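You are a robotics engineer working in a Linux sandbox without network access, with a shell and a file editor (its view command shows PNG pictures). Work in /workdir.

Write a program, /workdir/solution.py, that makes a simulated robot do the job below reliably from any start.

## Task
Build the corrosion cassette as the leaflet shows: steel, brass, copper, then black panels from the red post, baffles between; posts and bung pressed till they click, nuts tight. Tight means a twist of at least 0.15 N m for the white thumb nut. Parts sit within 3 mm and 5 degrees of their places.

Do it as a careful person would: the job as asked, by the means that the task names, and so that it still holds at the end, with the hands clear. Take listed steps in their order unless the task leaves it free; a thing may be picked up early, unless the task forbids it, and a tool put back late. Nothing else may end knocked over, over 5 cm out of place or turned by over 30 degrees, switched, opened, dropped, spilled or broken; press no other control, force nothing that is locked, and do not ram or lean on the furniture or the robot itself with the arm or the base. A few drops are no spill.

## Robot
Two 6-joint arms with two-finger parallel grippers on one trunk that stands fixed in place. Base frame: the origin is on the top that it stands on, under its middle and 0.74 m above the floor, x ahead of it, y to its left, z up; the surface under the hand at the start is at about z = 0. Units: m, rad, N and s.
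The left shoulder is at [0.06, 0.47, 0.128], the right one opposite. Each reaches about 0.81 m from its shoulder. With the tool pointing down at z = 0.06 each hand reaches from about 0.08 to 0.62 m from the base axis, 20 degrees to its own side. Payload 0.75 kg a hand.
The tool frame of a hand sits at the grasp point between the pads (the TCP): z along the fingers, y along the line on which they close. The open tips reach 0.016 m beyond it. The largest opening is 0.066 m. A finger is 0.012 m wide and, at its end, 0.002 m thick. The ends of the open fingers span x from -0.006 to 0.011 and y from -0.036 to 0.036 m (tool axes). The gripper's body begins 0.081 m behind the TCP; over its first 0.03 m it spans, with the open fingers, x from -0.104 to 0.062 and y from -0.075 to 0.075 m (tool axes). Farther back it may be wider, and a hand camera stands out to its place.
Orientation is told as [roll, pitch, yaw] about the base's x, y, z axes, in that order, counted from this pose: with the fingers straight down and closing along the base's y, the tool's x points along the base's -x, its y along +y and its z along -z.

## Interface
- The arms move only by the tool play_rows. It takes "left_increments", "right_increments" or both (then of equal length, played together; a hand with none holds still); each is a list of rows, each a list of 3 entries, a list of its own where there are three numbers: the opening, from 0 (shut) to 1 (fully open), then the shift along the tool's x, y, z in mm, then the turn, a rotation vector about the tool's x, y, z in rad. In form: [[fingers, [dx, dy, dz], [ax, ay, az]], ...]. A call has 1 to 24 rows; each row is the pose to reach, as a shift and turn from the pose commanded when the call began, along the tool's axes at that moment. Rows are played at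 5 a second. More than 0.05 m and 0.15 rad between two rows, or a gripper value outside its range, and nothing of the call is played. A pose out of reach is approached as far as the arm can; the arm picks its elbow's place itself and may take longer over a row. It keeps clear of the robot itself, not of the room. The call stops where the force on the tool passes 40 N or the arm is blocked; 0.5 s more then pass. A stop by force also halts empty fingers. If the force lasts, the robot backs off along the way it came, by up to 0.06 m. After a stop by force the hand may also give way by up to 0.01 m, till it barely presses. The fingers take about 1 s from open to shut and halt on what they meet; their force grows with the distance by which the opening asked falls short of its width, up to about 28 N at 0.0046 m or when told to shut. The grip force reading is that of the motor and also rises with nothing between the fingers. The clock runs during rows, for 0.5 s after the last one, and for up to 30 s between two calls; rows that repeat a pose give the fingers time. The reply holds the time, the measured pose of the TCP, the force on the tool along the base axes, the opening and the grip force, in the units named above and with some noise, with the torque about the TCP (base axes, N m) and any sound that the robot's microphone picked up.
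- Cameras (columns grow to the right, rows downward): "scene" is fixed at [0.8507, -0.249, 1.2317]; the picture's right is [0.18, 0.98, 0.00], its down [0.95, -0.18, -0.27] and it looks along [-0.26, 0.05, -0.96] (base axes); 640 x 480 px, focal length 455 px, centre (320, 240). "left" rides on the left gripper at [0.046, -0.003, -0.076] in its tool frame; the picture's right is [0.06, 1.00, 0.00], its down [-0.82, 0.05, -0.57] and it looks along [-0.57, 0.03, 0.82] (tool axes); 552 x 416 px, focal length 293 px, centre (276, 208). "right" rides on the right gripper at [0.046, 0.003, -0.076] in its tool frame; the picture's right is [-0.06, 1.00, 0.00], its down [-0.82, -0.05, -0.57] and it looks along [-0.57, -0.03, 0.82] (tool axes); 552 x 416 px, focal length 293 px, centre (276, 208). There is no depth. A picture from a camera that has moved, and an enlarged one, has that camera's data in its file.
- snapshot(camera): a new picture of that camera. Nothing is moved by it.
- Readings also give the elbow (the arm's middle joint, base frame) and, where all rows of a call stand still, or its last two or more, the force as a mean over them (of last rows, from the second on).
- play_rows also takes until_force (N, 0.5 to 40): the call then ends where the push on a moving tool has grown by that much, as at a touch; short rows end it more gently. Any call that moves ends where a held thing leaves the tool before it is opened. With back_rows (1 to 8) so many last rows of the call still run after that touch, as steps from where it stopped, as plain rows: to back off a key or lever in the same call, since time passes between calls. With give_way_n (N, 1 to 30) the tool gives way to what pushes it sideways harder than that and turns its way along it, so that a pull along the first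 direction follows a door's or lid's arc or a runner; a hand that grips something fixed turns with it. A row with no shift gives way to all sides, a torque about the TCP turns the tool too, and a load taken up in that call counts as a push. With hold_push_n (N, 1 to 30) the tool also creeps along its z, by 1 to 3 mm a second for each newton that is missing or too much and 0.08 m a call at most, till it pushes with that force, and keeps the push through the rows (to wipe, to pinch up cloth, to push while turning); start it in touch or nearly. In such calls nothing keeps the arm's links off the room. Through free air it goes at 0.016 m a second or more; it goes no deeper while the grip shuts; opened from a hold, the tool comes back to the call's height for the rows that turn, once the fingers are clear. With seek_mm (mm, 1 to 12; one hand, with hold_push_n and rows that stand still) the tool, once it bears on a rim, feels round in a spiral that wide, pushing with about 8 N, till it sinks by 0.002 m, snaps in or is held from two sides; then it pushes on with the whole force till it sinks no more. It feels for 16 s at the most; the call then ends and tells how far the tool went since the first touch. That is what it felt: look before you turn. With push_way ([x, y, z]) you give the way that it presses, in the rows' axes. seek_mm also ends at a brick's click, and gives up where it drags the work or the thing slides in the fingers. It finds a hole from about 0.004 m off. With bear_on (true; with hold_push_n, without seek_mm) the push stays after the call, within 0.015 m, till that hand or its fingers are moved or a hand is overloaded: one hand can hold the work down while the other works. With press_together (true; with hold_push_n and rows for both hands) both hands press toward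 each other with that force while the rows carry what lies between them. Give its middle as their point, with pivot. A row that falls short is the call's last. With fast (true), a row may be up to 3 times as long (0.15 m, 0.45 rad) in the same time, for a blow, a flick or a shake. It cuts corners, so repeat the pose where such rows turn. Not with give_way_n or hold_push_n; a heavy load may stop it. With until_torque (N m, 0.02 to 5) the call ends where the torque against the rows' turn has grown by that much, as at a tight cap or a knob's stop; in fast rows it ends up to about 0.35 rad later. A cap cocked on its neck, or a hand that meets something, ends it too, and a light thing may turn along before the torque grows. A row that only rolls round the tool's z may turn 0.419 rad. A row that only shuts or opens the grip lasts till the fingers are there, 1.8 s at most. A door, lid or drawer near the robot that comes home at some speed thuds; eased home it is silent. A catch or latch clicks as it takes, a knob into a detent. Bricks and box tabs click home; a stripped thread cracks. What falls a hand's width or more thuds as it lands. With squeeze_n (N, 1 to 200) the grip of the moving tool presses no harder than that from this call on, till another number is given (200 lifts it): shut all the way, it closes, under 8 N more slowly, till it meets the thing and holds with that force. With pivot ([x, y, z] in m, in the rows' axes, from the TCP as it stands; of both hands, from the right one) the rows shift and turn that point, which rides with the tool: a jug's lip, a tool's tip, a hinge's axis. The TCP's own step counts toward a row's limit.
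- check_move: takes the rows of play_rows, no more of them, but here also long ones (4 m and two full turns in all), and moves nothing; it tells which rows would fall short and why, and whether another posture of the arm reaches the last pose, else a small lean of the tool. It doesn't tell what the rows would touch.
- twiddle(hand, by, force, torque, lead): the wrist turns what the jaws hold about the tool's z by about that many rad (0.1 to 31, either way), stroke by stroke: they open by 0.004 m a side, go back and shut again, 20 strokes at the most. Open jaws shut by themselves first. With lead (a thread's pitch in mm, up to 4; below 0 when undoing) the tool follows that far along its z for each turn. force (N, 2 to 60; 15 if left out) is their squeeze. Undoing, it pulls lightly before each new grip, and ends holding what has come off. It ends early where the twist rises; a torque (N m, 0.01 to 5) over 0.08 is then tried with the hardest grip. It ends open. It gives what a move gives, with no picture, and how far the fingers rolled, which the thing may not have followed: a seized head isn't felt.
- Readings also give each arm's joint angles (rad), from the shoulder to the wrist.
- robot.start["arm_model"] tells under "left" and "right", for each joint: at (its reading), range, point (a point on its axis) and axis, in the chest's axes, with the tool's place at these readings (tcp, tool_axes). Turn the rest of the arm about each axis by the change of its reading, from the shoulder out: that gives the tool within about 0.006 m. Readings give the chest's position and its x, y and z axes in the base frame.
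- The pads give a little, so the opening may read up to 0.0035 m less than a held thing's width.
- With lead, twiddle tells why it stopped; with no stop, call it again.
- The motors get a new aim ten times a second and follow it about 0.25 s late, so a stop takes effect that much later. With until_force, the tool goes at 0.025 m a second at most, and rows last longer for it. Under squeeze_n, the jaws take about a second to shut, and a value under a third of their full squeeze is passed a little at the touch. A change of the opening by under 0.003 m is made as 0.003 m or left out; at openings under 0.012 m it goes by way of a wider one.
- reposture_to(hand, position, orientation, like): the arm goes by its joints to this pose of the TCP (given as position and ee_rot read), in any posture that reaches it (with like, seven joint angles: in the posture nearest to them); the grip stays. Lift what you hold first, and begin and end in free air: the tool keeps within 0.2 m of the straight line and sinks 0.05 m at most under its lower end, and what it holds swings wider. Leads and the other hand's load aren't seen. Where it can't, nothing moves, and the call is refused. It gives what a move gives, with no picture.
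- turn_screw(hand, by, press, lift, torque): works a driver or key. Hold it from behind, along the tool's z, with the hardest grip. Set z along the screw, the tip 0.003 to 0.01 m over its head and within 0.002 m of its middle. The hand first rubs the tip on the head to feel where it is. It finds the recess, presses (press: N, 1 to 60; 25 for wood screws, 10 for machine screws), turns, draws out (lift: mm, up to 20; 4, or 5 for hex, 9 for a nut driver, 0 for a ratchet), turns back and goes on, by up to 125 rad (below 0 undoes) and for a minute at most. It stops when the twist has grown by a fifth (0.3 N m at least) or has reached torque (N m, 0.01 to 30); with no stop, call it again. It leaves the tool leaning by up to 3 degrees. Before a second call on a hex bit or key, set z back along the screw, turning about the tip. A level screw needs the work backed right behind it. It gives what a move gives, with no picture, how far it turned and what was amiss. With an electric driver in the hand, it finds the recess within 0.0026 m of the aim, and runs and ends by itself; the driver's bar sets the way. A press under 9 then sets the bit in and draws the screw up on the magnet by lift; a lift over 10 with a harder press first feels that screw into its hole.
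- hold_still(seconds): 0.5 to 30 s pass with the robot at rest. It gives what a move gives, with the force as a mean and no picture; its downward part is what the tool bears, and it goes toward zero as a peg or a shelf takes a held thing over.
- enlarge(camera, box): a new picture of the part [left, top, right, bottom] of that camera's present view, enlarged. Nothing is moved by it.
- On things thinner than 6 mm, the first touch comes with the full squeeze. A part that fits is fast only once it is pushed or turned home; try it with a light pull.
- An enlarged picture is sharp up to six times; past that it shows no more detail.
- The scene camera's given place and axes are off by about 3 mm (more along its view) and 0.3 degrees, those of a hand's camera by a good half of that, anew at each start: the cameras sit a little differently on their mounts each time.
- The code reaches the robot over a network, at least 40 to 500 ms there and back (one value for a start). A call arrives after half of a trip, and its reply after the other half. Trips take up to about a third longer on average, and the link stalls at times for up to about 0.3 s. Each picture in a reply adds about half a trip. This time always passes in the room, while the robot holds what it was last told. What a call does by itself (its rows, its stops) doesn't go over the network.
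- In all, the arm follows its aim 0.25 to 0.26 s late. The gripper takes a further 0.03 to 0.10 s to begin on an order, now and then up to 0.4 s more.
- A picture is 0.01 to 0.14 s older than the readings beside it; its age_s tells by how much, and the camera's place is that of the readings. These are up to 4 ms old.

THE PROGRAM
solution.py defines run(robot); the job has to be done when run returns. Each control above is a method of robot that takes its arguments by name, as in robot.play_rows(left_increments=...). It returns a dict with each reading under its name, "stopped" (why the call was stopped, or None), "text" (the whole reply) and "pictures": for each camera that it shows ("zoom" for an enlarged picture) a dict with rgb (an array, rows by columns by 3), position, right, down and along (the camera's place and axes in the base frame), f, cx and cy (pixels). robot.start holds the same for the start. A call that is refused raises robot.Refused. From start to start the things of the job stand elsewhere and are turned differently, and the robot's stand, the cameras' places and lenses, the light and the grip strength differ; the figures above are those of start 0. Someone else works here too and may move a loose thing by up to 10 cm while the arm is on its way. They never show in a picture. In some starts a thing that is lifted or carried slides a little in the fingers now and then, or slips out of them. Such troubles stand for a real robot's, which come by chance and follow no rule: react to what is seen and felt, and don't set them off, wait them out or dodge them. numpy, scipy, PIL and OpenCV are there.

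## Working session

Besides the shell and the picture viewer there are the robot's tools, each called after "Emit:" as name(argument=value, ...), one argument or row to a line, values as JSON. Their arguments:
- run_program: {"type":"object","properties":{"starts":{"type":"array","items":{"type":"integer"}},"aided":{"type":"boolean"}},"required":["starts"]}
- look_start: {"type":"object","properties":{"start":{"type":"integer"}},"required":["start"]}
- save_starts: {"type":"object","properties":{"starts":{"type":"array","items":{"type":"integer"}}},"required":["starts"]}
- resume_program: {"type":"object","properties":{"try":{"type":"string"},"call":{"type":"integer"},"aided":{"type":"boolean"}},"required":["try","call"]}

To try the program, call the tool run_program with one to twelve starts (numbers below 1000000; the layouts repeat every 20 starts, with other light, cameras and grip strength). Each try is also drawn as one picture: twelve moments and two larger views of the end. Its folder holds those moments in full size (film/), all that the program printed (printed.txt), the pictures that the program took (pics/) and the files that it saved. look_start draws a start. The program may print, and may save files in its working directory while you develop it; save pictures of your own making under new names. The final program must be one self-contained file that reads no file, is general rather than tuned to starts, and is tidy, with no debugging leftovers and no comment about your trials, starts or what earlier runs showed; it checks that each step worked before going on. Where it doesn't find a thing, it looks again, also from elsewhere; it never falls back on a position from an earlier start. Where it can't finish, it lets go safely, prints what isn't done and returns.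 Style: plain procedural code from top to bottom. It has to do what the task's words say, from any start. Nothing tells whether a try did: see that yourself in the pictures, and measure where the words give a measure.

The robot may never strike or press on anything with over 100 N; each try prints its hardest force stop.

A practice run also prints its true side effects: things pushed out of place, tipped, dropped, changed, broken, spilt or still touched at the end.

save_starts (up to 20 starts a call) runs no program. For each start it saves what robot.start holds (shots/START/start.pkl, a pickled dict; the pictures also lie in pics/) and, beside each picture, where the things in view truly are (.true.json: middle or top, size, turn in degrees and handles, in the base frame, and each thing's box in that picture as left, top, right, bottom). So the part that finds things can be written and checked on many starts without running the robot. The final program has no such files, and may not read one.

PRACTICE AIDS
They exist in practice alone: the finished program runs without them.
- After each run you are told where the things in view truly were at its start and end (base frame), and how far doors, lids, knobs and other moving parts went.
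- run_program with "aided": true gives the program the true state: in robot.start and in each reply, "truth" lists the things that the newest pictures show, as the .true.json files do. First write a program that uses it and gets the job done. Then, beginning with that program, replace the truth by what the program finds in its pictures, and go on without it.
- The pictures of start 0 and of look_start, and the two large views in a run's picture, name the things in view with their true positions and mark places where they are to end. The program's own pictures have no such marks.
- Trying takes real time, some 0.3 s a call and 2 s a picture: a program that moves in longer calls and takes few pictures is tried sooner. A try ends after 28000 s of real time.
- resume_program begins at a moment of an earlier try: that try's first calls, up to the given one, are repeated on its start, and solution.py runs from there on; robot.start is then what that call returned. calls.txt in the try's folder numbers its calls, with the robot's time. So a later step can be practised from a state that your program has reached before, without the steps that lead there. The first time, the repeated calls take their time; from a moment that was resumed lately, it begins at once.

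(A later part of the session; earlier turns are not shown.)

```bash
cd /workdir/dev; cat p0_geom.py p1_shapes.py p2_parts.py
```

```text
import cv2
import numpy as np
from scipy.ndimage import distance_transform_edt
from scipy.optimize import linear_sum_assignment
from scipy.spatial import ConvexHull, cKDTree
from scipy.spatial.transform import Rotation

MM = 0.001
X, Y, Z = np.eye(3)
DOWN = np.diag([-1.0, 1.0, -1.0])
RANDOM = np.random.default_rng(0)


# ---------------------------------------------------------------- frames

def unit(v):
    v = np.asarray(v, float)
    return v / np.maximum(np.linalg.norm(v, axis=-1, keepdims=True), 1e-12)


def rot(vector):
    return Rotation.from_rotvec(vector).as_matrix()


def turn(axis, degrees):
    return rot(unit(axis) * np.radians(degrees))


def rotvec(R):
    return Rotation.from_matrix(R).as_rotvec()


def frame(R=np.eye(3), p=(0, 0, 0)):
    T = np.zeros(np.broadcast_shapes(np.shape(R)[:-2], np.shape(p)[:-1]) + (4, 4))
    T[..., :3, :3], T[..., :3, 3], T[..., 3, 3] = R, p, 1
    return T


def shift(x, y, z):
    """A frame shifted by so many millimetres."""
    return frame(p=np.array([x, y, z]) * MM)


def moved(T, d):
    return frame(T[..., :3, :3], T[..., :3, 3] + d)


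def inv(T):
    back = np.swapaxes(T[..., :3, :3], -1, -2)
    return frame(back, -(back @ T[..., :3, 3:])[..., 0])


def apply(T, points):
    """Points carried by one frame, or by each of a stack of frames."""
    if T.ndim == 2:
        return np.asarray(points) @ T[:3, :3].T + T[:3, 3]
    return points @ np.swapaxes(T[..., :3, :3], -1, -2) + T[..., None, :3, 3]


def adjoint(T):
    """Takes a small step in the axes of T to a motion of the whole room."""
    R = T[:3, :3]
    return np.block([[R, np.cross(np.eye(3), T[:3, 3]) @ R], [np.zeros((3, 3)), R]])


def step_of(T):
    return np.r_[T[:3, 3], rotvec(T[:3, :3])]


def frame_of(step):
    return frame(rot(step[3:]), step[:3])


def between(A, B, s):
    return A @ frame_of(s * step_of(inv(A) @ B))


def angle(a, b):
    return np.degrees(np.arccos(np.clip(unit(a) @ unit(b), -1, 1)))


def swing(a, b):
    """The shortest rotation that takes direction a to direction b."""
    return turn(np.cross(a, b), angle(a, b))


def heading(v):
    return np.degrees(np.arctan2(v[1], v[0]))


# ---------------------------------------------------------------- shapes (given in millimetres)

def solid(corners, lined=True):
    """A convex body: its corners, its face planes and its sharp edges."""
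    corners = np.array(corners, float) * MM
    planes = ConvexHull(corners).equations
    planes = planes[np.unique(np.round(planes, 6) + 0.0, axis=0, return_index=True)[1]]
    on = np.abs(corners @ planes[:, :3].T + planes[:, 3]) < 1e-7
    lines = []
    for i in range(len(corners) if lined else 0):
        for j in range(i):
            faces = planes[on[i] & on[j], :3]
            if len(faces) == 2:
                lines.append((corners[i], corners[j]))
    return dict(corners=corners, planes=planes, lines=lines)


def box(x0, x1, y0, y1, z0, z1, lined=True):
    return solid([(x, y, z) for x in (x0, x1) for y in (y0, y1) for z in (z0, z1)], lined)


def ring_points(radius, z, x=0.0, y=0.0, n=16):
    a = np.arange(n) * 2 * np.pi / n
    return np.c_[x + radius * np.cos(a), y + radius * np.sin(a), np.full(n, float(z))]


def circle(radius, z, x=0.0, y=0.0):
    return outline(ring_points(radius, z, x, y, 8 * max(4, round(radius))))


def outline(corners):
    corners = np.array(corners, float) * MM
    return list(zip(corners, np.roll(corners, -1, 0)))


def square(half, z, x=0.0, y=0.0):
    return outline([(x + a * half, y + b * half, z) for a, b in ((1, 1), (1, -1), (-1, -1), (-1, 1))])


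def rod(radius, z0, z1, x=0.0, y=0.0):
    """An upright cylinder; its side lines depend on where it is seen from."""
    body = solid(np.r_[ring_points(radius, z0, x, y), ring_points(radius, z1, x, y)], False)
    body["lines"] = circle(radius, z0, x, y) + circle(radius, z1, x, y)
    body["rod"] = np.array([radius, z0, z1, x, y]) * MM
    return body


def shape(solids, marks=()):
    """A rigid thing: solids that hide what is behind them, and points along its true edges."""
    planes = np.zeros((len(solids), max(len(s["planes"]) for s in solids), 4))
    planes[:, :, 3] = -1
    for k, s in enumerate(solids):
        planes[k, :len(s["planes"])] = s["planes"]
    lines = [line for s in solids for line in s["lines"]]
    points, ways, marked = [np.zeros((0, 3))], [np.zeros((0, 3))], [np.zeros(0, bool)]
    for k, (a, b) in enumerate(lines + list(marks)):
        n = max(1, round(np.linalg.norm(b - a) / MM))
        points.append(a + np.outer((np.arange(n) + 0.5) / n, b - a))
        ways.append(np.tile(unit(b - a), (n, 1)))
        marked.append(np.full(n, k >= len(lines)))
    points, ways, marked = np.concatenate(points), np.concatenate(ways), np.concatenate(marked)
    u = unit(np.cross(ways, [0.31, 0.53, 0.79]))
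    filled = np.zeros(len(points))
    for a in np.arange(24) * np.pi / 12:
        probe = points + 0.2 * MM * (np.cos(a) * u + np.sin(a) * np.cross(ways, u))
        filled += ((planes[:, :, :3] @ probe.T + planes[:, :, 3:]) < 0).all(1).any(0)
    keep = marked | ((np.abs(filled - 12) > 1) & (filled < 22))
    bounds = np.array([[s["corners"].min(0), s["corners"].max(0)] for s in solids])
    return dict(solids=solids, planes=planes, points=points[keep], ways=ways[keep], bounds=bounds,
                corners=np.concatenate([s["corners"] for s in solids]), rods=[s["rod"] for s in solids if "rod" in s])


def skin(form, spacing):
    """Points spread over the surface of a shape, about so many millimetres apart."""
    points = []
    for body in form["solids"]:
        for a, b, c in body["corners"][ConvexHull(body["corners"]).simplices]:
            n = int(2 * max(np.linalg.norm(b - a), np.linalg.norm(c - a), np.linalg.norm(c - b)) / (spacing * MM)) + 1
            i, j = np.triu_indices(n + 1)
            points.append(a + np.outer(i, b - a) / n + np.outer(j - i, c - a) / n)
    points = np.concatenate([form["corners"]] + points)
    return points[np.sort(np.unique(np.floor(points / (spacing * MM) + 0.37), axis=0, return_index=True)[1])]


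def gap_to(form, points):
    """About how far points are from a shape; below zero they are inside."""
    points = points.astype(np.float32)
    return np.min([(points @ body["planes"][:, :3].T.astype(np.float32) + body["planes"][:, 3].astype(np.float32)).max(-1)
                   for body in form["solids"]], 0)


# ---------------------------------------------------------------- the kit

def tooth(x0, x1, y0, y1, z0, z1):
    outline_xz = ((x0, z0), (x1, z0), (x1, z1 - 3), (x1 - 2, z1), (x0 + 2, z1), (x0, z1 - 3))
    return solid([(x, y, z) for y in (y0, y1) for x, z in outline_xz])


def comb(slots, end, y0, y1, z0, z1):
    sides = [-end] + [x + side * 1.9 for x in slots for side in (-1, 1)] + [end]
    return [tooth(a, b, y0, y1, z0, z1) for a, b in zip(sides[::2], sides[1::2])]


def tag_holder(x, y, z):
    profile = ((1.9, 0), (6.2, 0), (6.2, 10.7), (4.1, 13.7), (3.9, 13.7), (1.9, 10.7))
    walls = [solid([(x + end, y + side * b, z + c) for end in (-21, 21) for b, c in profile]) for side in (-1, 1)]
    return walls + [box(x + a, x + a + 3, y - 6.4, y + 6.4, z, z + 13.7) for a in (-24, 21)]


def fingertip(side):
    body = solid([(x, side * y, z) for x, y, z in (
        (7.5, 0.05, 16.6), (-1.7, 0, 15.3), (7.5, 2.05, 16.6), (-1.7, 2, 15.3),
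        (16.1, 17.45, -23.4), (16.1, 3.65, -23.4), (-16.3, 3.95, -23.4), (-16.3, 16.15, -23.4))])
    return shape([dict(body, lines=[(a, b) for a, b in body["lines"] if max(a[2], b[2]) > 0])])


SLOTS = range(-100, 101, 20)
RACK_SLOTS = [(x, y) for y in (75, 0, -75) for x in (-63, -21, 21, 63)]
CUPS = ((-120.6, 52), (-58.6, 52))

BASE = shape(
    [box(-170, 170, -64, 64, 0, 18)] + tag_holder(70, -52, 18)
    + [rod(3, 18, 30.6, x, y) for x in (-119, 119) for y in (-24, 24)],
    [line for x in (-148, 148) for line in circle(16.85, 18, x) + circle(10, 18, x) + square(5.6, 18, x)]
    + circle(11.85, 18, -80, -48) + circle(7, 18, -80, -48))
RAIL = shape(
    [box(-127, -111, -7, 7, 0, 22), box(111, 127, -7, 7, 0, 22), box(-111, 111, -2, 7, 0, 8),
     solid([(x, y, z) for x in (-111, 111) for y, z in ((-7, 0), (-7, 22), (-4, 22), (-2, 19.7), (-2, 0))])]
    + comb(SLOTS, 111, -2, 7, 8, 21.9), circle(4.4, 22, -119) + circle(4.4, 22, 119))
PANEL = shape([box(-1.5, 1.5, -25, 25, 0, 60)])
TAG = shape([box(-20, 20, -1.5, 1.5, 0, 42)])
POST = shape([box(-5, 5, -5, 5, -13, 0), rod(9, 0, 69), rod(4, 69, 94.5)])
KEEPER = shape([box(-160, 160, -10, 10, 0, 12)], circle(5.4, 12, -148) + circle(5.4, 12, 148))
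NUT = shape([rod(9, 0, 8), rod(13.7, 8, 20), rod(12.75, 19, 21)], circle(4.25, 21.05))
BUNG = shape([rod(4, -9, -7), rod(5, -8, 0), rod(9, 0, 15), rod(8, 14, 16)])
RACK = shape([box(-94.4, 94.4, -135, 194, 0, 6)] + tag_holder(30, 152, 6)
             + [t for y in (-75, 0, 75) for t in comb((-63, -21, 21, 63), 75, y - 18, y + 18, 6, 20.2)])
BOARD = shape([box(-160.3, 169, -104.4, 84.6, 0, 6), rod(8.5, 6, 20, 123, 52)] + [rod(11.5, 6, 20, x, y) for x, y in CUPS])
SHEET = frame(turn(Y, -30))
LEAFLET = shape([solid(apply(SHEET, [(x, y, z) for x in (-3, 0) for y in (-210, 210) for z in (1, 298)]))])

FINGER_SECTIONS = ((16, -1.7, 7.5, 0, 2.1), (-35.5, -22.5, 21.5, 6, 25.5), (-56, -27, 26, 8, 27))
FINGERS = [shape([solid([(x, side * y, z) for z, x0, x1, y0, y1 in FINGER_SECTIONS for x in (x0, x1) for y in (y0, y1)]),
                  box(-19, 18, side * 8, side * 27.5, -77, -56)]) for side in (-1, 1)]
FINGERTIPS = [fingertip(side) for side in (-1, 1)]
GRIPPER = shape([box(-20, 18, -75, 75, -101, -77), box(-20, -6, -75, 75, -77, -71), box(-40, 28, -23, 23, -137, -86), box(18, 44, -5, 5, -93, -84),
                 solid([(x, y, z) for y in (-11, 11) for x, z in ((40, -84), (53, -75), (62, -87), (49, -96))]),
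                 solid([(x, y, z) for y in (-24, 24) for x, z in ((-104, -94), (-117, -117), (-76, -138), (-66, -113))]),
                 box(-76, -40, -15, 15, -136, -113), box(-30, 30, -30, 30, -215, -137)])
LINKS = [shape([box(-28, 28, -35, 35, -25, length + 25)]) for length in (306, 300)]
FOOT = shape([rod(110, 0, 15), rod(75, 15, 90)])
```

```bash
cd /workdir/dev; cat p3_vision.py p4_state.py
```

```text
# ---------------------------------------------------------------- pictures

def camera_frame(picture):
    R = np.array([picture["right"], picture["down"], picture["along"]], float).T
    u, _, v = np.linalg.svd(R)
    return frame(u @ v, picture["position"])


def tone_of(rgb):
    return np.log(rgb.astype(np.float32) + 25)


def view_of(picture, T):
    """A picture with its lens and with the camera's frame T."""
    rgb = np.asarray(picture["rgb"])[:, :, :3]
    return dict(rgb=rgb, tone=tone_of(rgb), T=T, f=picture["f"],
                centre=np.array([picture["cx"] - 0.5, picture["cy"] - 0.5]), blurred={})


def project(view, points):
    c = apply(inv(view["T"]), points)
    return view["centre"] + view["f"] * c[..., :2] / np.maximum(c[..., 2:], 1e-3)


def on_level(view, pixels, z):
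    """Where the rays through these pixels meet the height z."""
    flat = (np.asarray(pixels, float) - view["centre"]) / view["f"]
    rays = np.concatenate([flat, np.ones(flat.shape[:-1] + (1,))], -1) @ view["T"][:3, :3].T
    return view["T"][:3, 3] + rays * (z - view["T"][2, 3]) / np.minimum(rays[..., 2:], -1e-3)


def inside(view, pixels, border=3):
    height, width = view["rgb"].shape[:2]
    return ((pixels > border) & (pixels < [width - 1 - border, height - 1 - border])).all(-1)


def sample(image, pixels):
    flat = pixels.reshape(-1, pixels.shape[-2], 2).astype(np.float32)
    out = cv2.remap(image, flat[..., 0], flat[..., 1], cv2.INTER_LINEAR, borderMode=cv2.BORDER_REPLICATE)
    return out.reshape(pixels.shape[:-1] + (-1,))


def hidden(points, eye, things, grow=-0.08 * MM):
    """Which points are cut off from the eye by any of the (shape, frame) pairs."""
    out = np.zeros(len(points), bool)
    for form, T in things:
        p, e = apply(inv(T), points), apply(inv(T), eye)
        d = e - p
        d[np.abs(d) < 1e-9] = 1e-9
        for planes, (low, high) in zip(form["planes"], form["bounds"]):
            a, b = (low - abs(grow) - p) / d, (high + abs(grow) - p) / d
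            near = np.flatnonzero(~out & (np.minimum(a, b).max(1).clip(0) < np.maximum(a, b).min(1).clip(None, 1)))
            if len(near):
                gap = p[near] @ planes[:, :3].T + planes[:, 3] - grow
                rate = d[near] @ planes[:, :3].T + 1e-15
                t = -gap / rate
                out[near] = np.where(rate < 0, t, 0).max(1).clip(0) < np.where(rate > 0, t, 1).min(1).clip(None, 1)
    return out


def edges_of(things, eye):
    """Points and directions along the edges of the (shape, frame) pairs, as seen from the eye."""
    points, ways = [], []
    for form, T in things:
        p, w = [form["points"]], [form["ways"]]
        e = apply(inv(T), eye)
        for radius, z0, z1, x, y in form["rods"]:
            far = np.hypot(e[0] - x, e[1] - y)
            for sign in (-1, 1) if far > 1.2 * radius else ():
                a = np.arctan2(e[1] - y, e[0] - x) + sign * np.arccos(radius / far)
                z = np.arange(z0 + 0.5 * MM, z1, MM)
                p.append(np.c_[np.full(len(z), x + radius * np.cos(a)), np.full(len(z), y + radius * np.sin(a)), z])
                w.append(np.tile(Z, (len(z), 1)))
        points.append(apply(T, np.concatenate(p)))
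        ways.append(np.concatenate(w) @ T[:3, :3].T)
    return np.concatenate(points), np.concatenate(ways)


def visible_edges(view, things, screens, most):
    """Edge points of the things that the view should show, with their directions."""
    eye = view["T"][:3, 3]
    points, ways = edges_of(things, eye)
    pixels = project(view, points)
    keep = inside(view, pixels) & ((points - eye) @ view["T"][:3, 2] > 0.02)
    keep &= np.linalg.norm(np.cross(ways, unit(points - eye)), axis=1) > 0.25
    order = np.flatnonzero(keep)
    order = order[np.random.default_rng(1).permutation(len(order))]
    order = order[np.sort(np.unique(np.c_[pixels[order] // 3, np.round(2 * ways[order])], axis=0, return_index=True)[1])]
    order = order[:4 * most]
    order = order[~hidden(points[order], eye, things)]
    order = order[~hidden(points[order], eye, screens, 1.0 * MM)][:most]
    return points[order], ways[order]


def edge_profiles(view, points, ways, T, reach):
    """Across each edge point: how sharply the picture changes, and how a step of frame T moves the point."""
    pixels = project(view, points)
    along = unit(project(view, points + 0.1 * MM * ways) - pixels)
    across = np.c_[-along[:, 1], along[:, 0]]
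    pitch = max(0.5, reach / 14)
    offsets = np.arange(-16, 17) * pitch
    blur = round(max(0.7, 0.7 * pitch), 1)
    if blur not in view["blurred"]:
        view["blurred"][blur] = cv2.GaussianBlur(view["tone"], (0, 0), blur)
    grid = pixels[:, None] + offsets[None, :, None] * across[:, None]
    span = max(1.5, pitch) * along[:, None]
    before, middle, after = (sample(view["blurred"][blur], grid + s * span) for s in (-1, 0, 1))
    mean = (before + middle + after) / 3
    change = (mean[:, 2:] - mean[:, :-2]) / (2 * pitch)
    drift = (after - before)[:, 1:-1] / (2 * max(1.5, pitch))
    size = [np.sqrt(c.mean(2) ** 2 + 4 * c.var(2)) * blur for c in (change, drift)]
    strength = np.maximum(size[0] - size[1], 0) * inside(view, grid[:, 1:-1], 1)
    arms = points - T[:3, 3]
    moves = [np.tile(a, (len(points), 1)) for a in T[:3, :3].T] + [np.cross(a, arms) for a in T[:3, :3].T]
    rates = np.stack([((project(view, points + 1e-5 * m) - pixels) * across).sum(1) / 1e-5 for m in moves], 1)
    return strength, offsets[1:-1], rates, pixels


def edge_peaks(strength, offsets):
    """The crests of the profiles: their exact offsets, and weights that saturate with contrast."""
    a, b, c = strength[:, :-2], strength[:, 1:-1], strength[:, 2:]
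    crest = (b > a) & (b >= c) & (b > 0.004)
    where = offsets[1:-1] + (offsets[1] - offsets[0]) * 0.5 * (c - a) / np.maximum(2 * b - a - c, 1e-9) * crest
    return where, crest * b ** 2 / (b ** 2 + 0.016 ** 2) * (b / (b.max(1, keepdims=True) + 1e-9)) ** 0.3


def votes(pixels, ways):
    """Neighbours along an edge err together, so they share one vote; thus a short edge is not outvoted by a long one."""
    cells = np.c_[pixels // 64, np.round(2 * np.abs(ways))]
    _, group, sizes = np.unique(cells, axis=0, return_inverse=True, return_counts=True)
    return 1.5 / (2 + sizes[group.ravel()])


def fit(views, parts, guess, spread, screens=(), search=True, most=350):
    """Fit the frame of a rigid group of (shape, local frame) pairs to the edges in the views.

    spread is the covariance of the guess, as a step in its own axes. Returns the frame, the
    information that the edges gave, the share of them that was found and their number."""
    values, vectors = np.linalg.eigh(spread)
    root = vectors * np.sqrt(np.maximum(values, 1e-12))
    T, z, left = guess, np.zeros(6), np.eye(6)
    share, count = 0.0, 0
    for stage in range(5):
        things = [(form, T @ local) for form, local in parts]
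        rows = []
        for view in views:
            points, ways = visible_edges(view, things, screens, most)
            if len(points) < 4:
                continue
            rates = edge_profiles(view, points, ways, T, 7)[2] @ root
            doubt = np.percentile(np.linalg.norm(rates @ left, axis=1), 80)
            reach = np.clip(2.5 * doubt, 7, 70)
            strength, offsets, _, pixels = edge_profiles(view, points, ways, T, reach)
            rows.append(edge_peaks(strength, offsets) + (rates, np.full(len(points), offsets[1] - offsets[0]), votes(pixels, ways)))
        if not rows:
            return guess, np.zeros((6, 6)), 0.0, 0
        where, weight, rates, pitch, trust = (np.concatenate(column) for column in zip(*rows))
        boost = min(len(pitch), 60) / trust.sum()
        dz = np.zeros(6)
        if search and stage < 2:
            grid = np.arange(-16, 17)
            table = (weight[:, :, None] * np.exp(-0.5 * ((where / pitch[:, None])[:, :, None] - grid) ** 2)).max(1)
            pool = RANDOM.normal(size=(2500, 6)) @ left.T
            pool[0] = 0
            for size in (0.4, 0.25, 0.15, 0.08, 0):
                slots = np.clip(np.rint(pool @ (rates / pitch[:, None]).T).astype(int) + 16, 0, 32)
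                score = 2 * boost * table[np.arange(len(pitch)), slots] @ trust - 0.5 * ((z + pool) ** 2).sum(1)
                best = pool[np.argsort(-score)[:30]]
                pool = np.r_[best, np.repeat(best, 25, 0) + size * RANDOM.normal(size=(750, 6)) @ left.T]
            dz = best[0]
        for width in (2.5, 2.0, 1.6, 1.6, 1.6) if stage < 4 else (1.6, 1.6, 1.6):
            miss = where - (rates @ dz)[:, None]
            near = weight * np.exp(-0.5 * (miss / (width * pitch[:, None])) ** 2)
            total = near.sum(1)
            pull = (near * miss).sum(1) / (total + 1e-9)
            sure = min(boost, 1) * trust * total / (total + 0.15) / (1.2 * pitch) ** 2
            knowledge = (rates * sure[:, None]).T @ rates + np.eye(6)
            dz = dz + np.linalg.solve(knowledge, rates.T @ (sure * pull) - z - dz)
        share, count = float(np.average(near.max(1) > 0.15, weights=trust)), len(pitch)
        z = z + dz
        T = guess @ frame_of(root @ z)
        left = np.linalg.cholesky(np.linalg.inv(knowledge) * 9 + np.eye(6) * 0.3 ** (2 * stage + 2))
    back = np.linalg.inv(root)
    return T, back.T @ (knowledge - np.eye(6)) @ back, share, count


# ---------------------------------------------------------------- the arms

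HANDS = ("left", "right")
OTHER = {"left": "right", "right": "left"}
SIDE = {"left": 1, "right": -1}
UPPER, FORE, TOOL, CRANK = 0.3059, 0.300, 0.1997, 0.1963
LOWEST = np.array([-2.6, -1.2, 0.33, -2.8, 0.3, -2.93])
HIGHEST = np.array([2.6, 1.36, 2.7, 2.8, 2.1, 2.93])
ARM = {}
LINK = {}


def about(axis, angles):
    c, s = np.cos(angles)[..., None, None], np.sin(angles)[..., None, None]
    return c * np.eye(3) + s * np.cross(np.eye(3), axis) + (1 - c) * np.outer(axis, axis)


def chain(hand, q):
    """For joint angles q (waist, shoulder, elbow, forearm, wrist, roll): tool frame, elbow, wrist and axes."""
    q = np.asarray(q, float)
    waist = about(Z, q[..., 0])
    upper = waist @ about(Y, q[..., 1])
    fore = upper @ about(Y, q[..., 2]) @ about(Z, q[..., 3])
    tool = fore @ about(Y, q[..., 4]) @ about(Z, q[..., 5])
    elbow = ARM[hand]["shoulder"] + UPPER * upper[..., 2]
    wrist = elbow + FORE * fore[..., 2]
    axes = (waist[..., 2], waist[..., 1], waist[..., 1], fore[..., 2], fore[..., 1], tool[..., 2])
    return frame(tool, wrist + TOOL * tool[..., 2]), elbow, wrist, axes


def tool_at(hand, q):
    return chain(hand, q)[0]


def joint_motions(hand, q):
    """The motion of the tool for a unit turn of each joint."""
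    _, elbow, wrist, axes = chain(hand, q)
    points = 2 * [ARM[hand]["shoulder"]] + [elbow] + 3 * [wrist]
    return np.array([np.r_[np.cross(p, a), a] for p, a in zip(points, axes)]).T


def joints_for(hand, T):
    """Joint angles for one tool frame or a stack of them; out of reach, the elbow comes out straight."""
    w = T[..., :3, 3] - TOOL * T[..., :3, 2] - ARM[hand]["shoulder"]
    waist = np.arctan2(w[..., 1], w[..., 0])
    bend = np.arccos(np.clip(((w ** 2).sum(-1) - UPPER ** 2 - FORE ** 2) / (2 * UPPER * FORE), -1, 1))
    lean = np.arctan2(np.hypot(w[..., 0], w[..., 1]), w[..., 2])
    lean = lean - np.arctan2(FORE * np.sin(bend), UPPER + FORE * np.cos(bend))
    M = about(Y, -lean - bend) @ about(Z, -waist) @ T[..., :3, :3]
    return np.stack([waist, lean, bend, np.arctan2(M[..., 1, 2], M[..., 0, 2]), np.arccos(np.clip(M[..., 2, 2], -1, 1)),
                     np.arctan2(M[..., 2, 1], -M[..., 2, 0])], -1)


def leeway(q):
    """How far the nearest joint is from the end of its useful range."""
    return np.minimum(q - LOWEST, HIGHEST - q).min(-1)


def take_readings(reply):
    """Keep a reply, and the joint angles that agree best with its joint and pose readings."""
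    LINK["reply"] = reply
    for hand in HANDS:
        r, sign = reply[hand + "_joint angles"], -SIDE[hand]
        q = np.array([sign * r[0], r[1] + CRANK, r[3] - CRANK, sign * r[4], r[5], sign * r[6]])
        read = frame(Rotation.from_euler("xyz", reply[hand + "_ee_rot"]).as_matrix() @ DOWN, reply[hand + "_position"])
        T, weights = tool_at(hand, q), np.array([10, 10, 10, 1, 1, 1])
        J = weights[:, None] * (adjoint(inv(T)) @ joint_motions(hand, q))
        q = q + np.linalg.solve(J.T @ J + np.eye(6), J.T @ (weights * step_of(inv(T) @ read)))
        ARM[hand].update(q=q, read=read, width=reply[hand + "_width"])


# ---------------------------------------------------------------- belief: one Kalman filter over all frames

NODES = {}
BELIEF = dict(P=np.zeros((0, 0)))


def doubt(millimetres, degrees):
    return np.diag(np.r_[np.ones(3) * millimetres * MM, np.radians(np.ones(3) * degrees)] ** 2)


def upright_doubt(T, millimetres, degrees):
    """A doubt that is given along the room's axes, as a step in the axes of T."""
    back = np.kron(np.eye(2), T[:3, :3].T)
    return back @ doubt(np.array(millimetres), np.array(degrees)) @ back.T


FLEX = doubt(1.0, 0.3)


def set_node(name, T, spread, parent=None, **more):
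    """Begin anew with a frame of which nothing else is known."""
    if name not in NODES:
        size = len(BELIEF["P"])
        BELIEF["P"] = np.pad(BELIEF["P"], (0, 6))
        NODES[name] = dict(at=slice(size, size + 6))
    node, P = NODES[name], BELIEF["P"]
    node.update(T=T, parent=parent, **more)
    P[node["at"]], P[:, node["at"]] = 0, 0
    P[node["at"], node["at"]] = spread


def loosen(name, spread):
    BELIEF["P"][NODES[name]["at"], NODES[name]["at"]] += spread


def joints(hand):
    """The joint angles as they truly are."""
    return ARM[hand]["q"] + NODES[hand + " joints"]["offsets"]


def where(name):
    if name is None:
        return np.eye(4)
    node = NODES[name]
    return (tool_at(name, joints(name)) if name in HANDS else where(node["parent"])) @ node["T"]


def sway(name):
    """How a frame moves in the room with each entry of the belief."""
    if name is None:
        return np.zeros((6, len(BELIEF["P"])))
    J = sway(NODES[name]["parent"])
    J[:, NODES[name]["at"]] += adjoint(where(name))
    if name in HANDS:
        J[:, NODES[name + " joints"]["at"]] += joint_motions(name, joints(name))
    return J


def sway_against(name, other):
    return adjoint(inv(where(name))) @ (sway(name) - sway(other))


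def spread_against(name, other):
    H = sway_against(name, other)
    return H @ BELIEF["P"] @ H.T


def learn(H, information, pull):
    """Take in a measurement of H times the belief, given by its information matrix and vector."""
    P = BELIEF["P"]
    gain = P @ H.T @ np.linalg.inv(np.eye(len(H)) + information @ H @ P @ H.T)
    change = gain @ pull
    P = P - gain @ information @ H @ P
    BELIEF["P"] = (P + P.T) / 2
    for node in NODES.values():
        if "offsets" in node:
            node["offsets"] = node["offsets"] + change[node["at"]]
        else:
            node["T"] = node["T"] @ frame_of(change[node["at"]])


def assume(name, other, T, spread):
    """Take in that a frame stands at T against another, within the given spread."""
    information = np.linalg.inv(spread)
    learn(sway_against(name, other), information, information @ step_of(inv(where(name)) @ where(other) @ T))


def attach(name, parent):
    """From now on a frame rides with another one (or with the room)."""
    node, H, P = NODES[name], sway_against(name, parent), BELIEF["P"]
    node.update(T=inv(where(parent)) @ where(name), parent=parent)
    P[node["at"]] = H @ P
    P[:, node["at"]] = P @ H.T


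def forget_flex(hand, before):
    """What the arm bends beyond its joint offsets holds only near one posture."""
    step = step_of(inv(before) @ ARM[hand]["read"])
    keep = np.exp(-(np.linalg.norm(step[:3]) / 0.5 + np.linalg.norm(step[3:]) / 2.0))
    node, P = NODES[hand], BELIEF["P"]
    node["T"] = frame_of(keep * step_of(node["T"]))
    P[node["at"]] *= keep
    P[:, node["at"]] *= keep
    loosen(hand, (1 - keep ** 2) * FLEX)


def call(control, **arguments):
    reply = getattr(LINK["robot"], control)(**arguments)
    LINK["clicks"] += any(sound in str(reply.get("heard")) for sound in ("snap", "click"))
    if "left_position" in reply:
        before = {hand: ARM[hand]["read"] for hand in HANDS}
        take_readings(reply)
        for hand in HANDS:
            forget_flex(hand, before[hand])
    return reply


def begin(robot):
    start = robot.start
    LINK.update({"robot": robot, "first pictures": start["pictures"], "clicks": 0})
    NODES.clear()
    BELIEF["P"] = np.zeros((0, 0))
    for hand in HANDS:
        ARM[hand] = dict(shoulder=np.add(start["arm_model"][hand]["point"][1], start["chest position"]),
                         opening=FULL_OPENING, holds=None)
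    take_readings(start)
    set_node("scene lens", camera_frame(start["pictures"]["scene"]), doubt([3, 3, 5], 0.3))
    for hand in HANDS:
        begin_drive(hand)
        set_node(hand + " joints", None, np.diag(np.radians([1.2, 0.6, 0.6, 3, 3, 3]) ** 2), offsets=np.zeros(6))
        set_node(hand, np.eye(4), FLEX)
        ARM[hand]["mount"] = inv(ARM[hand]["read"]) @ camera_frame(start["pictures"][hand])
        set_node(hand + " lens", ARM[hand]["mount"], doubt(1.7, 0.25), hand)
```

```bash
cd /workdir/dev; cat p5_rows.py p5z_kinds.py p6_room.py p6t_travel.py
```

```text
# ---------------------------------------------------------------- moving along given joint angles

FULL_OPENING = 0.066
POSTURE_SAG = np.array([1.5, 4, 4, 2, 3, 2]) * 1e-3
STIFFNESS = np.array([60, 240, 280, 38, 100, 12])
AIM_NOISE = doubt(0.55, 0.13)


class Trouble(Exception):
    """A step did not work out as planned."""


def begin_drive(hand):
    """The aim leads each joint by a sag under its load, a friction band and a part that depends on the posture."""
    arm = ARM[hand]
    arm["lag"] = np.r_[0, -2.7, -2, -10, 0, 0, 2, 6.5, 7, 2, 2.5, 3, np.zeros(6)] * 1e-3
    spread = np.r_[np.zeros(6), 0.1, 0.6, 0.8, 6, 8, 8, 0.7, 1.5, 2, 0.7, 0.8, 0.8] * 1e-3
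    arm["lag spread"] = np.diag(np.r_[spread, POSTURE_SAG] ** 2)
    lose_aim(hand)


def lose_aim(hand):
    arm = ARM[hand]
    arm["lead"] = np.zeros(6)
    arm["aim"] = tool_at(hand, arm["q"] + lag_terms(hand, arm["q"], arm["lead"]) @ arm["lag"])
    arm["lag spread"][:6], arm["lag spread"][:, :6] = 0, 0
    arm["lag spread"][:6, :6] = adjoint(arm["aim"]) @ doubt(5, 0.6) @ adjoint(arm["aim"]).T


def lag_terms(hand, q, lead):
    T, elbow, wrist, _ = chain(hand, q)
    J, load = joint_motions(hand, q), np.zeros(6)
    for weight, point, count in ((6, (ARM[hand]["shoulder"] + 2 * elbow) / 3, 2), (9, (elbow + wrist) / 2, 3),
                                 (8, apply(T, [-0.01, 0, -0.125]), 6)):
        load[:count] -= weight * J[:, :count].T @ np.r_[Z, np.cross(point, Z)]
    return np.c_[np.diag(load), np.diag(lead * (1 + 0.14 * abs(load[1]) * np.eye(6)[1])), np.eye(6)]


def learn_lag(hand, began, free):
    """After a move: where each joint stands in its friction band and, in free air, what its lag really is."""
    arm = ARM[hand]
    q, P = arm["q"], arm["lag spread"]
    keep = np.exp(-np.linalg.norm(q - began) / 1.2) * 0.99
    arm["lag"][12:] *= keep
    P[18:] *= keep
    P[:, 18:] *= keep
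    P[18:, 18:] += np.diag((1 - keep ** 2) * POSTURE_SAG ** 2)
    lag = joints_for(hand, arm["aim"]) - q
    sag = lag_terms(hand, q, np.zeros(6)) @ arm["lag"]
    band = lag_terms(hand, q, np.ones(6)) @ arm["lag"] - sag
    slid = (np.abs(q - began) > 0.003) & ((q - began) * arm["lead"] > 0)
    arm["lead"] = np.where(slid, np.sign(q - began), np.clip((lag - sag) / band, -1, 1))
    if free and q[2] > 0.25:
        back = np.linalg.inv(joint_motions(hand, q))
        H = np.c_[-back, lag_terms(hand, q, arm["lead"])]
        noise = back @ adjoint(arm["aim"])
        noise = noise @ AIM_NOISE @ noise.T + np.diag(np.where(np.abs(arm["lead"]) < 1, 1.0, 0.2) ** 2 * band ** 2)
        gain = P @ H.T @ np.linalg.inv(H @ P @ H.T + noise)
        change = gain @ (lag - H[:, 6:] @ arm["lag"])
        arm["aim"] = frame_of(change[:6]) @ arm["aim"]
        arm["lag"] += change[6:]
        arm["lag"][6:12] = np.maximum(arm["lag"][6:12], 1e-3)
        P -= gain @ H @ P


def grips_well(hand, width):
    return max(width - 5 * MM, 0.4 * MM) < ARM[hand]["width"] < width + 3 * MM


def check_grips():
    """A hand whose fingers have met has lost its part."""
    for hand, arm in ARM.items():
        if arm["holds"] and arm["width"] < 0.4 * MM:
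            name, arm["holds"] = arm["holds"], None
            attach(name, None)
            NODES[name]["known"] = False
            raise Trouble(f"the {name} has slipped out of the {hand} hand")


def play(hand, path, free=True, **options):
    """Play one row for each set of true joint angles, aiming past sag and friction. Tells why it stopped, if it did."""
    arm = ARM[hand]
    goals = list(np.array(path) - NODES[hand + " joints"]["offsets"])
    while goals:
        at, began, aim, rows = arm["q"], arm["q"], arm["aim"], []
        while goals and len(rows) < 24:
            moving = np.abs(goals[0] - at) > 0.5e-3
            arm["lead"] = np.where(moving, np.sign(goals[0] - at), arm["lead"] * bool(rows))
            at = np.where(moving, goals[0], at)
            way = step_of(inv(aim) @ tool_at(hand, at + lag_terms(hand, at, arm["lead"]) @ arm["lag"]))
            length = max(np.linalg.norm(way[:3]) / 0.047, np.linalg.norm(way[3:]) / 0.14)
            aim = aim @ frame_of(way / np.ceil(max(length, 1)))
            goals = goals[int(length <= 1):]
            step = step_of(inv(arm["aim"]) @ aim)
            rows.append([arm["opening"] / FULL_OPENING, (step[:3] / MM).tolist(), step[3:].tolist()])
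        stopped = call("play_rows", **{hand + "_increments": rows}, **options)["stopped"]
        if stopped:
            lose_aim(hand)
        else:
            arm["aim"] = aim
            learn_lag(hand, began, free and not goals)
        check_grips()
        if stopped:
            return stopped
    return None


def joints_to(hand, T):
    """The true joint angles that bring the true tool to T."""
    return joints_for(hand, T @ inv(NODES[hand]["T"]))


def in_rows(hand, corners, pace=1.0):
    """Joint angles for rows along straight joint-space lines through the corners, eased at both ends."""
    fine = np.concatenate([np.linspace(a, b, 60, endpoint=False) for a, b in zip(corners, corners[1:])] + [corners[-1:]])
    tools = tool_at(hand, fine)
    shifts = np.linalg.norm(np.diff(tools[:, :3, 3], axis=0), axis=1) / 0.03
    turns = np.linalg.norm(rotvec(np.swapaxes(tools[:-1, :3, :3], 1, 2) @ tools[1:, :3, :3]), axis=1) / 0.1
    effort = np.r_[0, np.cumsum(np.maximum(np.maximum(shifts, turns), np.abs(np.diff(fine, axis=0)).max(1) / 0.14))] / pace
    count = int(np.ceil(effort[-1])) + 2
    steps = np.minimum(1, np.minimum(np.arange(1, count + 1) / 2.5, np.arange(count - 1, -1, -1) / 3) + 0.02)
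    marks = np.cumsum(steps) / steps.sum() * effort[-1]
    return np.stack([np.interp(marks, effort, column) for column in fine.T], 1)


def line_to(hand, T, step=0.01):
    """Joint angles for rows along a straight line from where the tool is, with a row of rest at the end."""
    here = where(hand)
    way = step_of(inv(here) @ T)
    count = int(max(np.linalg.norm(way[:3]) / step, np.linalg.norm(way[3:]) / 0.08)) + 1
    return joints_to(hand, np.array([between(here, T, min(1, (k + 1) / count)) for k in range(count + 1)]))


def miss_of(hand, T):
    step = step_of(inv(where(hand)) @ T)
    return max(np.linalg.norm(step[:3]), 0.08 * np.linalg.norm(step[3:]))


def settle(hand, T, within=1.0 * MM, tries=6):
    """Go straight to T in free air and correct until the readings agree."""
    for _ in range(tries):
        if miss_of(hand, T) < within or play(hand, line_to(hand, T)):
            break
    return miss_of(hand, T)


def lean_for(hand, point, force, torque=np.zeros(3)):
    """By how much each soft joint must be aimed past its place to bear on a point with a force and a torque."""
    return joint_motions(hand, joints(hand)).T @ np.r_[force, torque + np.cross(point, force)] / STIFFNESS


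def set_fingers(hand, opening, squeeze=200):
    ARM[hand]["opening"] = float(np.clip(opening, 0, FULL_OPENING))
    row = [ARM[hand]["opening"] / FULL_OPENING, [0, 0, 0], [0, 0, 0]]
    return call("play_rows", **{hand + "_increments": [row] * 3}, squeeze_n=squeeze)


# ---------------------------------------------------------------- how each kind of part can lie and be held

def grips_at(sites, closings, width, tilts, way=-Z, beyond=8, cost=0.0):
    """Tool frames in a part's frame: pads on a site, closing along a line, tilted about that line."""
    out = []
    for site in sites:
        for y in closings:
            for tilt in tilts:
                z = turn(y, tilt) @ way
                G = frame(np.c_[np.cross(y, z), y, z], np.array(site) * MM) @ shift(-3, 0, beyond - 16)
                out.append((G, width * MM, cost + (min(abs(tilt), 180 - abs(tilt)) / 60) ** 2))
    return out


def kind_of(form, symmetry, rolls, depth, crown, grips, drop=0, steady=0, clicks=False):
    """A kind of part. It may lie in any of the rolls and can be set down in the first few, as many as are steady.

    It goes into its place by depth, may be let go short of that by drop, and can be pushed on at its crown."""
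    points = skin(form, 7)
    grips = [g for g in grips if gap_to(GRIPPER, apply(inv(g[0]), points)).min() > 6 * MM]
    frames, widths, costs = (np.array(column) for column in zip(*grips))
    low, high = points.min(0), points.max(0)
    hull = np.r_[form["corners"][ConvexHull(form["corners"]).vertices], points[RANDOM.permutation(len(points))[:40]]]
    return dict(form=form, skin=points, hull=hull, middle=(low + high) / 2, size=(high - low).max() / 2,
                turns=frame(about(Z, np.arange(symmetry) * 2 * np.pi / symmetry)),
                rests=np.array([frame(turn(axis, degrees)) for axis, degrees in rolls]),
                depth=depth * MM, crown=shift(*crown), drop=drop * MM, steady=steady, clicks=clicks,
                grips=frames, widths=widths, costs=costs)


TILTS = range(-60, 61, 15)
STEEP = range(-90, 91, 15)
UPRIGHT, ON_SIDE, ON_OTHER_SIDE, ON_HEAD = ((X, degrees) for degrees in (0, 90, -90, 180))
KINDS = dict(
    bung=kind_of(BUNG, 24, (ON_SIDE, ON_HEAD, UPRIGHT), 9, (0, 0, 16),
                 grips_at([(0, 0, 9)], [Y], 18, range(-150, 151, 15), beyond=4)
                 + grips_at([(0, 0, 9)], [Y], 18, range(-150, 151, 15), beyond=2, cost=1.5)
                 + grips_at([(0, 0, 3.5)], [Z, -Z], 25, [0], X, 2.5, 3), steady=2, clicks=True),
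    rail=kind_of(RAIL, 1, (UPRIGHT, ON_SIDE, ON_OTHER_SIDE, ON_HEAD), 14, (10, 0, 22), [
        grip for x, cost in ((10, 0), (30, 2)) for sites in [[(-x, 0, 13), (x, 0, 13)]] for grip in
        grips_at(sites, [Y, -Y], 14, [*TILTS, 150, 180, -150], cost=cost)
        + [g for way in (Y, -Y) for g in grips_at(np.subtract(sites, [0, 0, 2]), [Z, -Z], 22, (-30, 0, 30), way, 4, cost + 2)]]),
    panel=kind_of(PANEL, 2, ((Y, 90),), 14, (0, 0, 60), grips_at([(0, 0, 50)], [X], 3, TILTS)
                  + grips_at([(0, -13, 50), (0, 13, 50)], [X], 3, STEEP, cost=0.3)
                  + grips_at([(0, 0, 30)], [Y], 50, (-90, 90), beyond=1.5, cost=4)),
    post=kind_of(POST, 4, (ON_SIDE, UPRIGHT), 13, (0, 0, 69), [
        grip for z, cost in ((58, 0), (40, 0.5), (22, 1)) for grip in
        grips_at([(0, 0, z)], [turn(Z, a) @ Y for a in (0, 30, 60)], 18, STEEP, beyond=7, cost=cost)], clicks=True),
    keeper=kind_of(KEEPER, 2, (UPRIGHT, ON_SIDE), 26, (0, 0, 12), [
        grip for x, cost in ((0, 0), (15, 0.7), (30, 2.5)) for sites in [[(-x, 0, 7.5), (x, 0, 7.5)]] for grip in
        grips_at(sites, [Y], 20, TILTS, beyond=6.5, cost=cost)
        + [g for way in (Y, -Y) for g in grips_at(np.subtract(sites, [0, 0, 1.5]), [Z], 12, (-30, 0, 30), way, 6, cost + 2)]], drop=4),
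    nut=kind_of(NUT, 24, (UPRIGHT, ON_HEAD, ON_SIDE), 6.5, (0, 0, 21),
                grips_at([(0, 0, 14.5)], [Y], 27.4, range(-180, 180, 15), beyond=6), steady=3),
    tag=kind_of(TAG, 1, (ON_SIDE, ON_OTHER_SIDE), 14, (0, 0, 42),
                grips_at([(x, 0, 35) for x in (-12, 0, 12)], [Y, -Y], 3, STEEP, beyond=6)
                + grips_at([(x, 0, 38) for x in (-16.5, -5.5, 5.5, 16.5)], [Y, -Y], 3, np.linspace(-86, 86, 24), beyond=3.5, cost=1)
                + grips_at([(0, 0, 35)], [X, -X], 40, (-15, 0, 15), beyond=6, cost=0.5)
                + grips_at([(0, 0, 21)], [X, -X], 40, (-90, 90), beyond=1.5, cost=4), drop=7))


# ---------------------------------------------------------------- the room: what stands where, and how much space is left

GRID_CORNER, GRID_SIZE = np.array([-0.05, -0.8]), (900, 1600)
REACHES = np.array([0, 1, 2, 3, 5, 7, 10, 14, 20, 28, 38, 50, 65, 85], np.int16)
ROOM = {}
FINGER_SKINS = [np.r_[near[near[:, 2] > -20 * MM], far[far[:, 2] <= -20 * MM]]
                for near, far in ((skin(finger, 6), skin(finger, 14)) for finger in FINGERS)]
GRIPPER_SKIN = skin(GRIPPER, 17)
GRIPPER_WAKE = np.concatenate([points[gap_to(GRIPPER, points) > 6 * MM] for back in (20, 45) for points in [GRIPPER_SKIN - back * MM * Z]])
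GIRTHS = np.r_[np.full(11, 0.032), np.full(4, 0.04)]


def things(but=(), held=True):
    """The shapes and frames of everything that is known to be there."""
    return [(node["form"], where(name)) for name, node in NODES.items()
            if node.get("known") and name not in but and (held or node["parent"] not in HANDS)]


def finger_things(hand, forms=FINGERS):
    return [(form, where(hand) @ frame(p=side * ARM[hand]["width"] / 2 * Y)) for form, side in zip(forms, (-1, 1))]


def arm_things(hand):
    _, elbow, wrist, _ = chain(hand, joints(hand))
    ends = ((ARM[hand]["shoulder"], elbow), (elbow, wrist))
    return (finger_things(hand) + [(GRIPPER, where(hand))]
            + [(form, frame(swing(Z, b - a), a)) for form, (a, b) in zip(LINKS, ends)])


def map_room(but=()):
    """Draw the heights of all that stands still, and the greatest height within each of several reaches."""
    heights = np.zeros(GRID_SIZE, np.int16)
    for form, T in things(but, held=False) + [(FOOT, frame(p=ARM[hand]["shoulder"] * [1, 1, 0])) for hand in HANDS]:
        for body in form["solids"]:
            corners = (apply(T, body["corners"])[:, :2] - GRID_CORNER) / MM
            low, high = np.clip([np.floor(corners.min(0)), np.ceil(corners.max(0)) + 1], 0, GRID_SIZE).astype(int)
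            cells = np.stack(np.mgrid[low[0]:high[0], low[1]:high[1]], -1) * MM + GRID_CORNER
            normals = body["planes"][:, :3] @ T[:3, :3].T + 1e-9 * Z
            limits = (normals @ T[:3, 3] - body["planes"][:, 3] - cells @ normals[:, :2].T) / normals[:, 2]
            top, bottom = limits[..., normals[:, 2] > 0].min(-1), limits[..., normals[:, 2] < 0].max(-1)
            patch = heights[low[0]:high[0], low[1]:high[1]]
            patch[:] = np.maximum(patch, np.where(top > bottom, np.rint(top / MM), 0))
    layers = [heights]
    for reach in range(1, REACHES[-1] + 1):
        heights = cv2.dilate(heights, cv2.getStructuringElement(cv2.MORPH_RECT if reach % 2 else cv2.MORPH_CROSS, (3, 3)))
        if reach in REACHES:
            layers.append(heights)
    ROOM["relief"] = np.stack(layers, -1).reshape(-1, len(REACHES))


def relief_at(points):
    cells = np.clip(np.rint((points[..., :2] - GRID_CORNER) / MM).astype(np.int32), 0, np.subtract(GRID_SIZE, 1))
    return ROOM["relief"].take(cells[..., 0] * GRID_SIZE[1] + cells[..., 1], 0)


def room_at(points):
    """About how far each point is from all that stands still; below zero it is inside."""
    above = np.rint(points[..., 2:] / MM).astype(np.int16) - relief_at(points)
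    return np.minimum(above, REACHES).max(-1) * MM


def hand_points(opening, wake=False):
    """Points on a hand, in its tool frame, and the room that each needs round it; its wake is where it comes from."""
    fingers = [points + side * opening / 2 * Y for points, side in zip(FINGER_SKINS, (-1, 1))]
    points = np.concatenate(fingers + [GRIPPER_SKIN] + [GRIPPER_WAKE] * wake)
    return points, np.interp(points[:, 2], [-0.085, -0.055, -0.02], [10 * MM, 4 * MM, 0])


def link_points(hand, q):
    """The middles of balls, of the sizes in GIRTHS, that cover an arm's links."""
    _, elbow, wrist, axes = chain(hand, q)
    shoulder = ARM[hand]["shoulder"]
    return np.stack([shoulder + s * (elbow - shoulder) for s in np.linspace(0.4, 1, 5)]
                    + [elbow + side * 0.027 * axes[2] for side in (-1, 1)]
                    + [elbow + s * (wrist - elbow) for s in np.linspace(0.125, 1, 8)], -2)


def link_room(links):
    above = (links[..., 2:] / MM - relief_at(links)).clip(0, REACHES[-1])
    return (np.hypot(above, 0.87 * REACHES).min(-1) * MM - GIRTHS).min(-1, initial=1)


def load_points(hand):
    """The same as hand_points for the hand as it is now, with what it holds."""
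    points, needs = hand_points(max(ARM[hand]["width"], ARM[hand]["opening"]))
    if ARM[hand]["holds"]:
        node = NODES[ARM[hand]["holds"]]
        more = apply(node["T"], node["kind"]["skin"])
        points, needs = np.r_[points, more], np.r_[needs, np.zeros(len(more))]
    return points, needs


def room_for(hand, q, alone=False):
    """The least room round an arm and its load, the other arm included, at each set of joint angles."""
    points, needs = load_points(hand)
    links, other = link_points(hand, q), OTHER[hand]
    points = apply(tool_at(hand, q), points)
    room = np.concatenate([np.minimum(room_at(points), 0.78 - np.abs(points[..., 1])), np.ones(links.shape[:-1])], -1)
    points = np.concatenate([points, links], -2)
    for cloud, radius in () if alone else ((apply(where(other), load_points(other)[0]), 3 * MM),
                                           (link_points(other, joints(other)), 0.04)):
        near = ((points > cloud.min(0) - 0.11) & (points < cloud.max(0) + 0.11)).all(-1)
        room[near] = np.minimum(room[near], cKDTree(cloud).query(points[near], distance_upper_bound=radius + 0.07)[0] - radius)
    return np.minimum((room - np.r_[needs, GIRTHS]).min(-1), link_room(links))


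# ---------------------------------------------------------------- getting about

def strain(q):
    """What a posture costs: an elbow near straight is clumsy, and so is any joint near its end."""
    near_end = np.delete(np.minimum(q - LOWEST, HIGHEST - q), 2, -1).min(-1)
    cost = np.interp(q[..., 2], [0.33, 0.5, 0.7, 1.0], [6, 2.5, 0.8, 0]) + np.interp(near_end, [0, 0.2], [1.5, 0])
    return np.where(leeway(q) < 0, np.inf, cost)


def resting_posture(hand):
    return np.array([SIDE[hand] * 0.45, -0.3, 2.0, 0, 1.3, 0])


def shortfall(hand, corners):
    """How much room a way through joint space lacks; little is asked for near its ends."""
    path = in_rows(hand, np.array(corners), 0.6)
    path = np.r_[[corners[0]], path]
    room = room_for(hand, path)
    gone = np.r_[0, np.cumsum(np.linalg.norm(np.diff(tool_at(hand, path)[:, :3, 3], axis=0), axis=1))]
    wanted = np.minimum(np.minimum(room[0] + 0.25 * gone, room[-1] + 0.25 * (gone[-1] - gone)) - 3 * MM, 25 * MM)
    return (wanted - room).max()


def route_to(hand, goal):
    """The shortest way with room enough: straight, lifted at either end, or drawn in on the way."""
    start, up, routes = joints(hand), np.eye(6)[1], []
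    for first in (0, 0.1, 0.2, 0.35, 0.55):
        for last in (0, 0.1, 0.2, 0.35, 0.55):
            a, b = start - first * up, goal - last * up
            routes.append([start, a, b, goal])
            if first == last:
                routes += [[start, a, (a + b) / 2 + np.array([0, -1, 1, 0, 0, 0]) * tuck, b, goal] for tuck in (0.3, 0.7)]
                routes += [[start, a, np.r_[p[:k], q[k:]], b, goal] for p, q in ((a, b), (b, a)) for k in (1, 3)]
    routes = [route for route in routes if leeway(np.array(route)).min() >= min(leeway(start), leeway(goal), 0) - 0.05]
    routes.sort(key=lambda route: np.linalg.norm(np.diff(route, axis=0) * [1, 1, 0.7, 0.3, 0.3, 0.2], axis=1).sum())
    best = (np.inf, None)
    for route in routes:
        best = min(best, (shortfall(hand, route), route), key=lambda pair: pair[0])
        if best[0] <= 0:
            break
    return best


def travel(hand, goal, make_way=True):
    """Go to a posture round everything; the other arm makes way if it has to."""
    other = OTHER[hand]
    for _ in range(3):
        if make_way and room_for(hand, goal[None], alone=True)[0] > room_for(hand, goal[None])[0] < 15 * MM:
            rest(other)
        lack, route = route_to(hand, goal)
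        if lack > 5 * MM and make_way and np.abs(joints(other) - resting_posture(other)).max() > 0.1:
            rest(other)
            lack, route = route_to(hand, goal)
        if lack > 18 * MM:
            raise Trouble(f"no free way for the {hand} arm")
        if not play(hand, in_rows(hand, np.array(route))):
            return
    raise Trouble(f"the {hand} arm is held up on its way")


def rest(hand):
    if np.abs(joints(hand) - resting_posture(hand)).max() > 0.05:
        travel(hand, resting_posture(hand), False)
```

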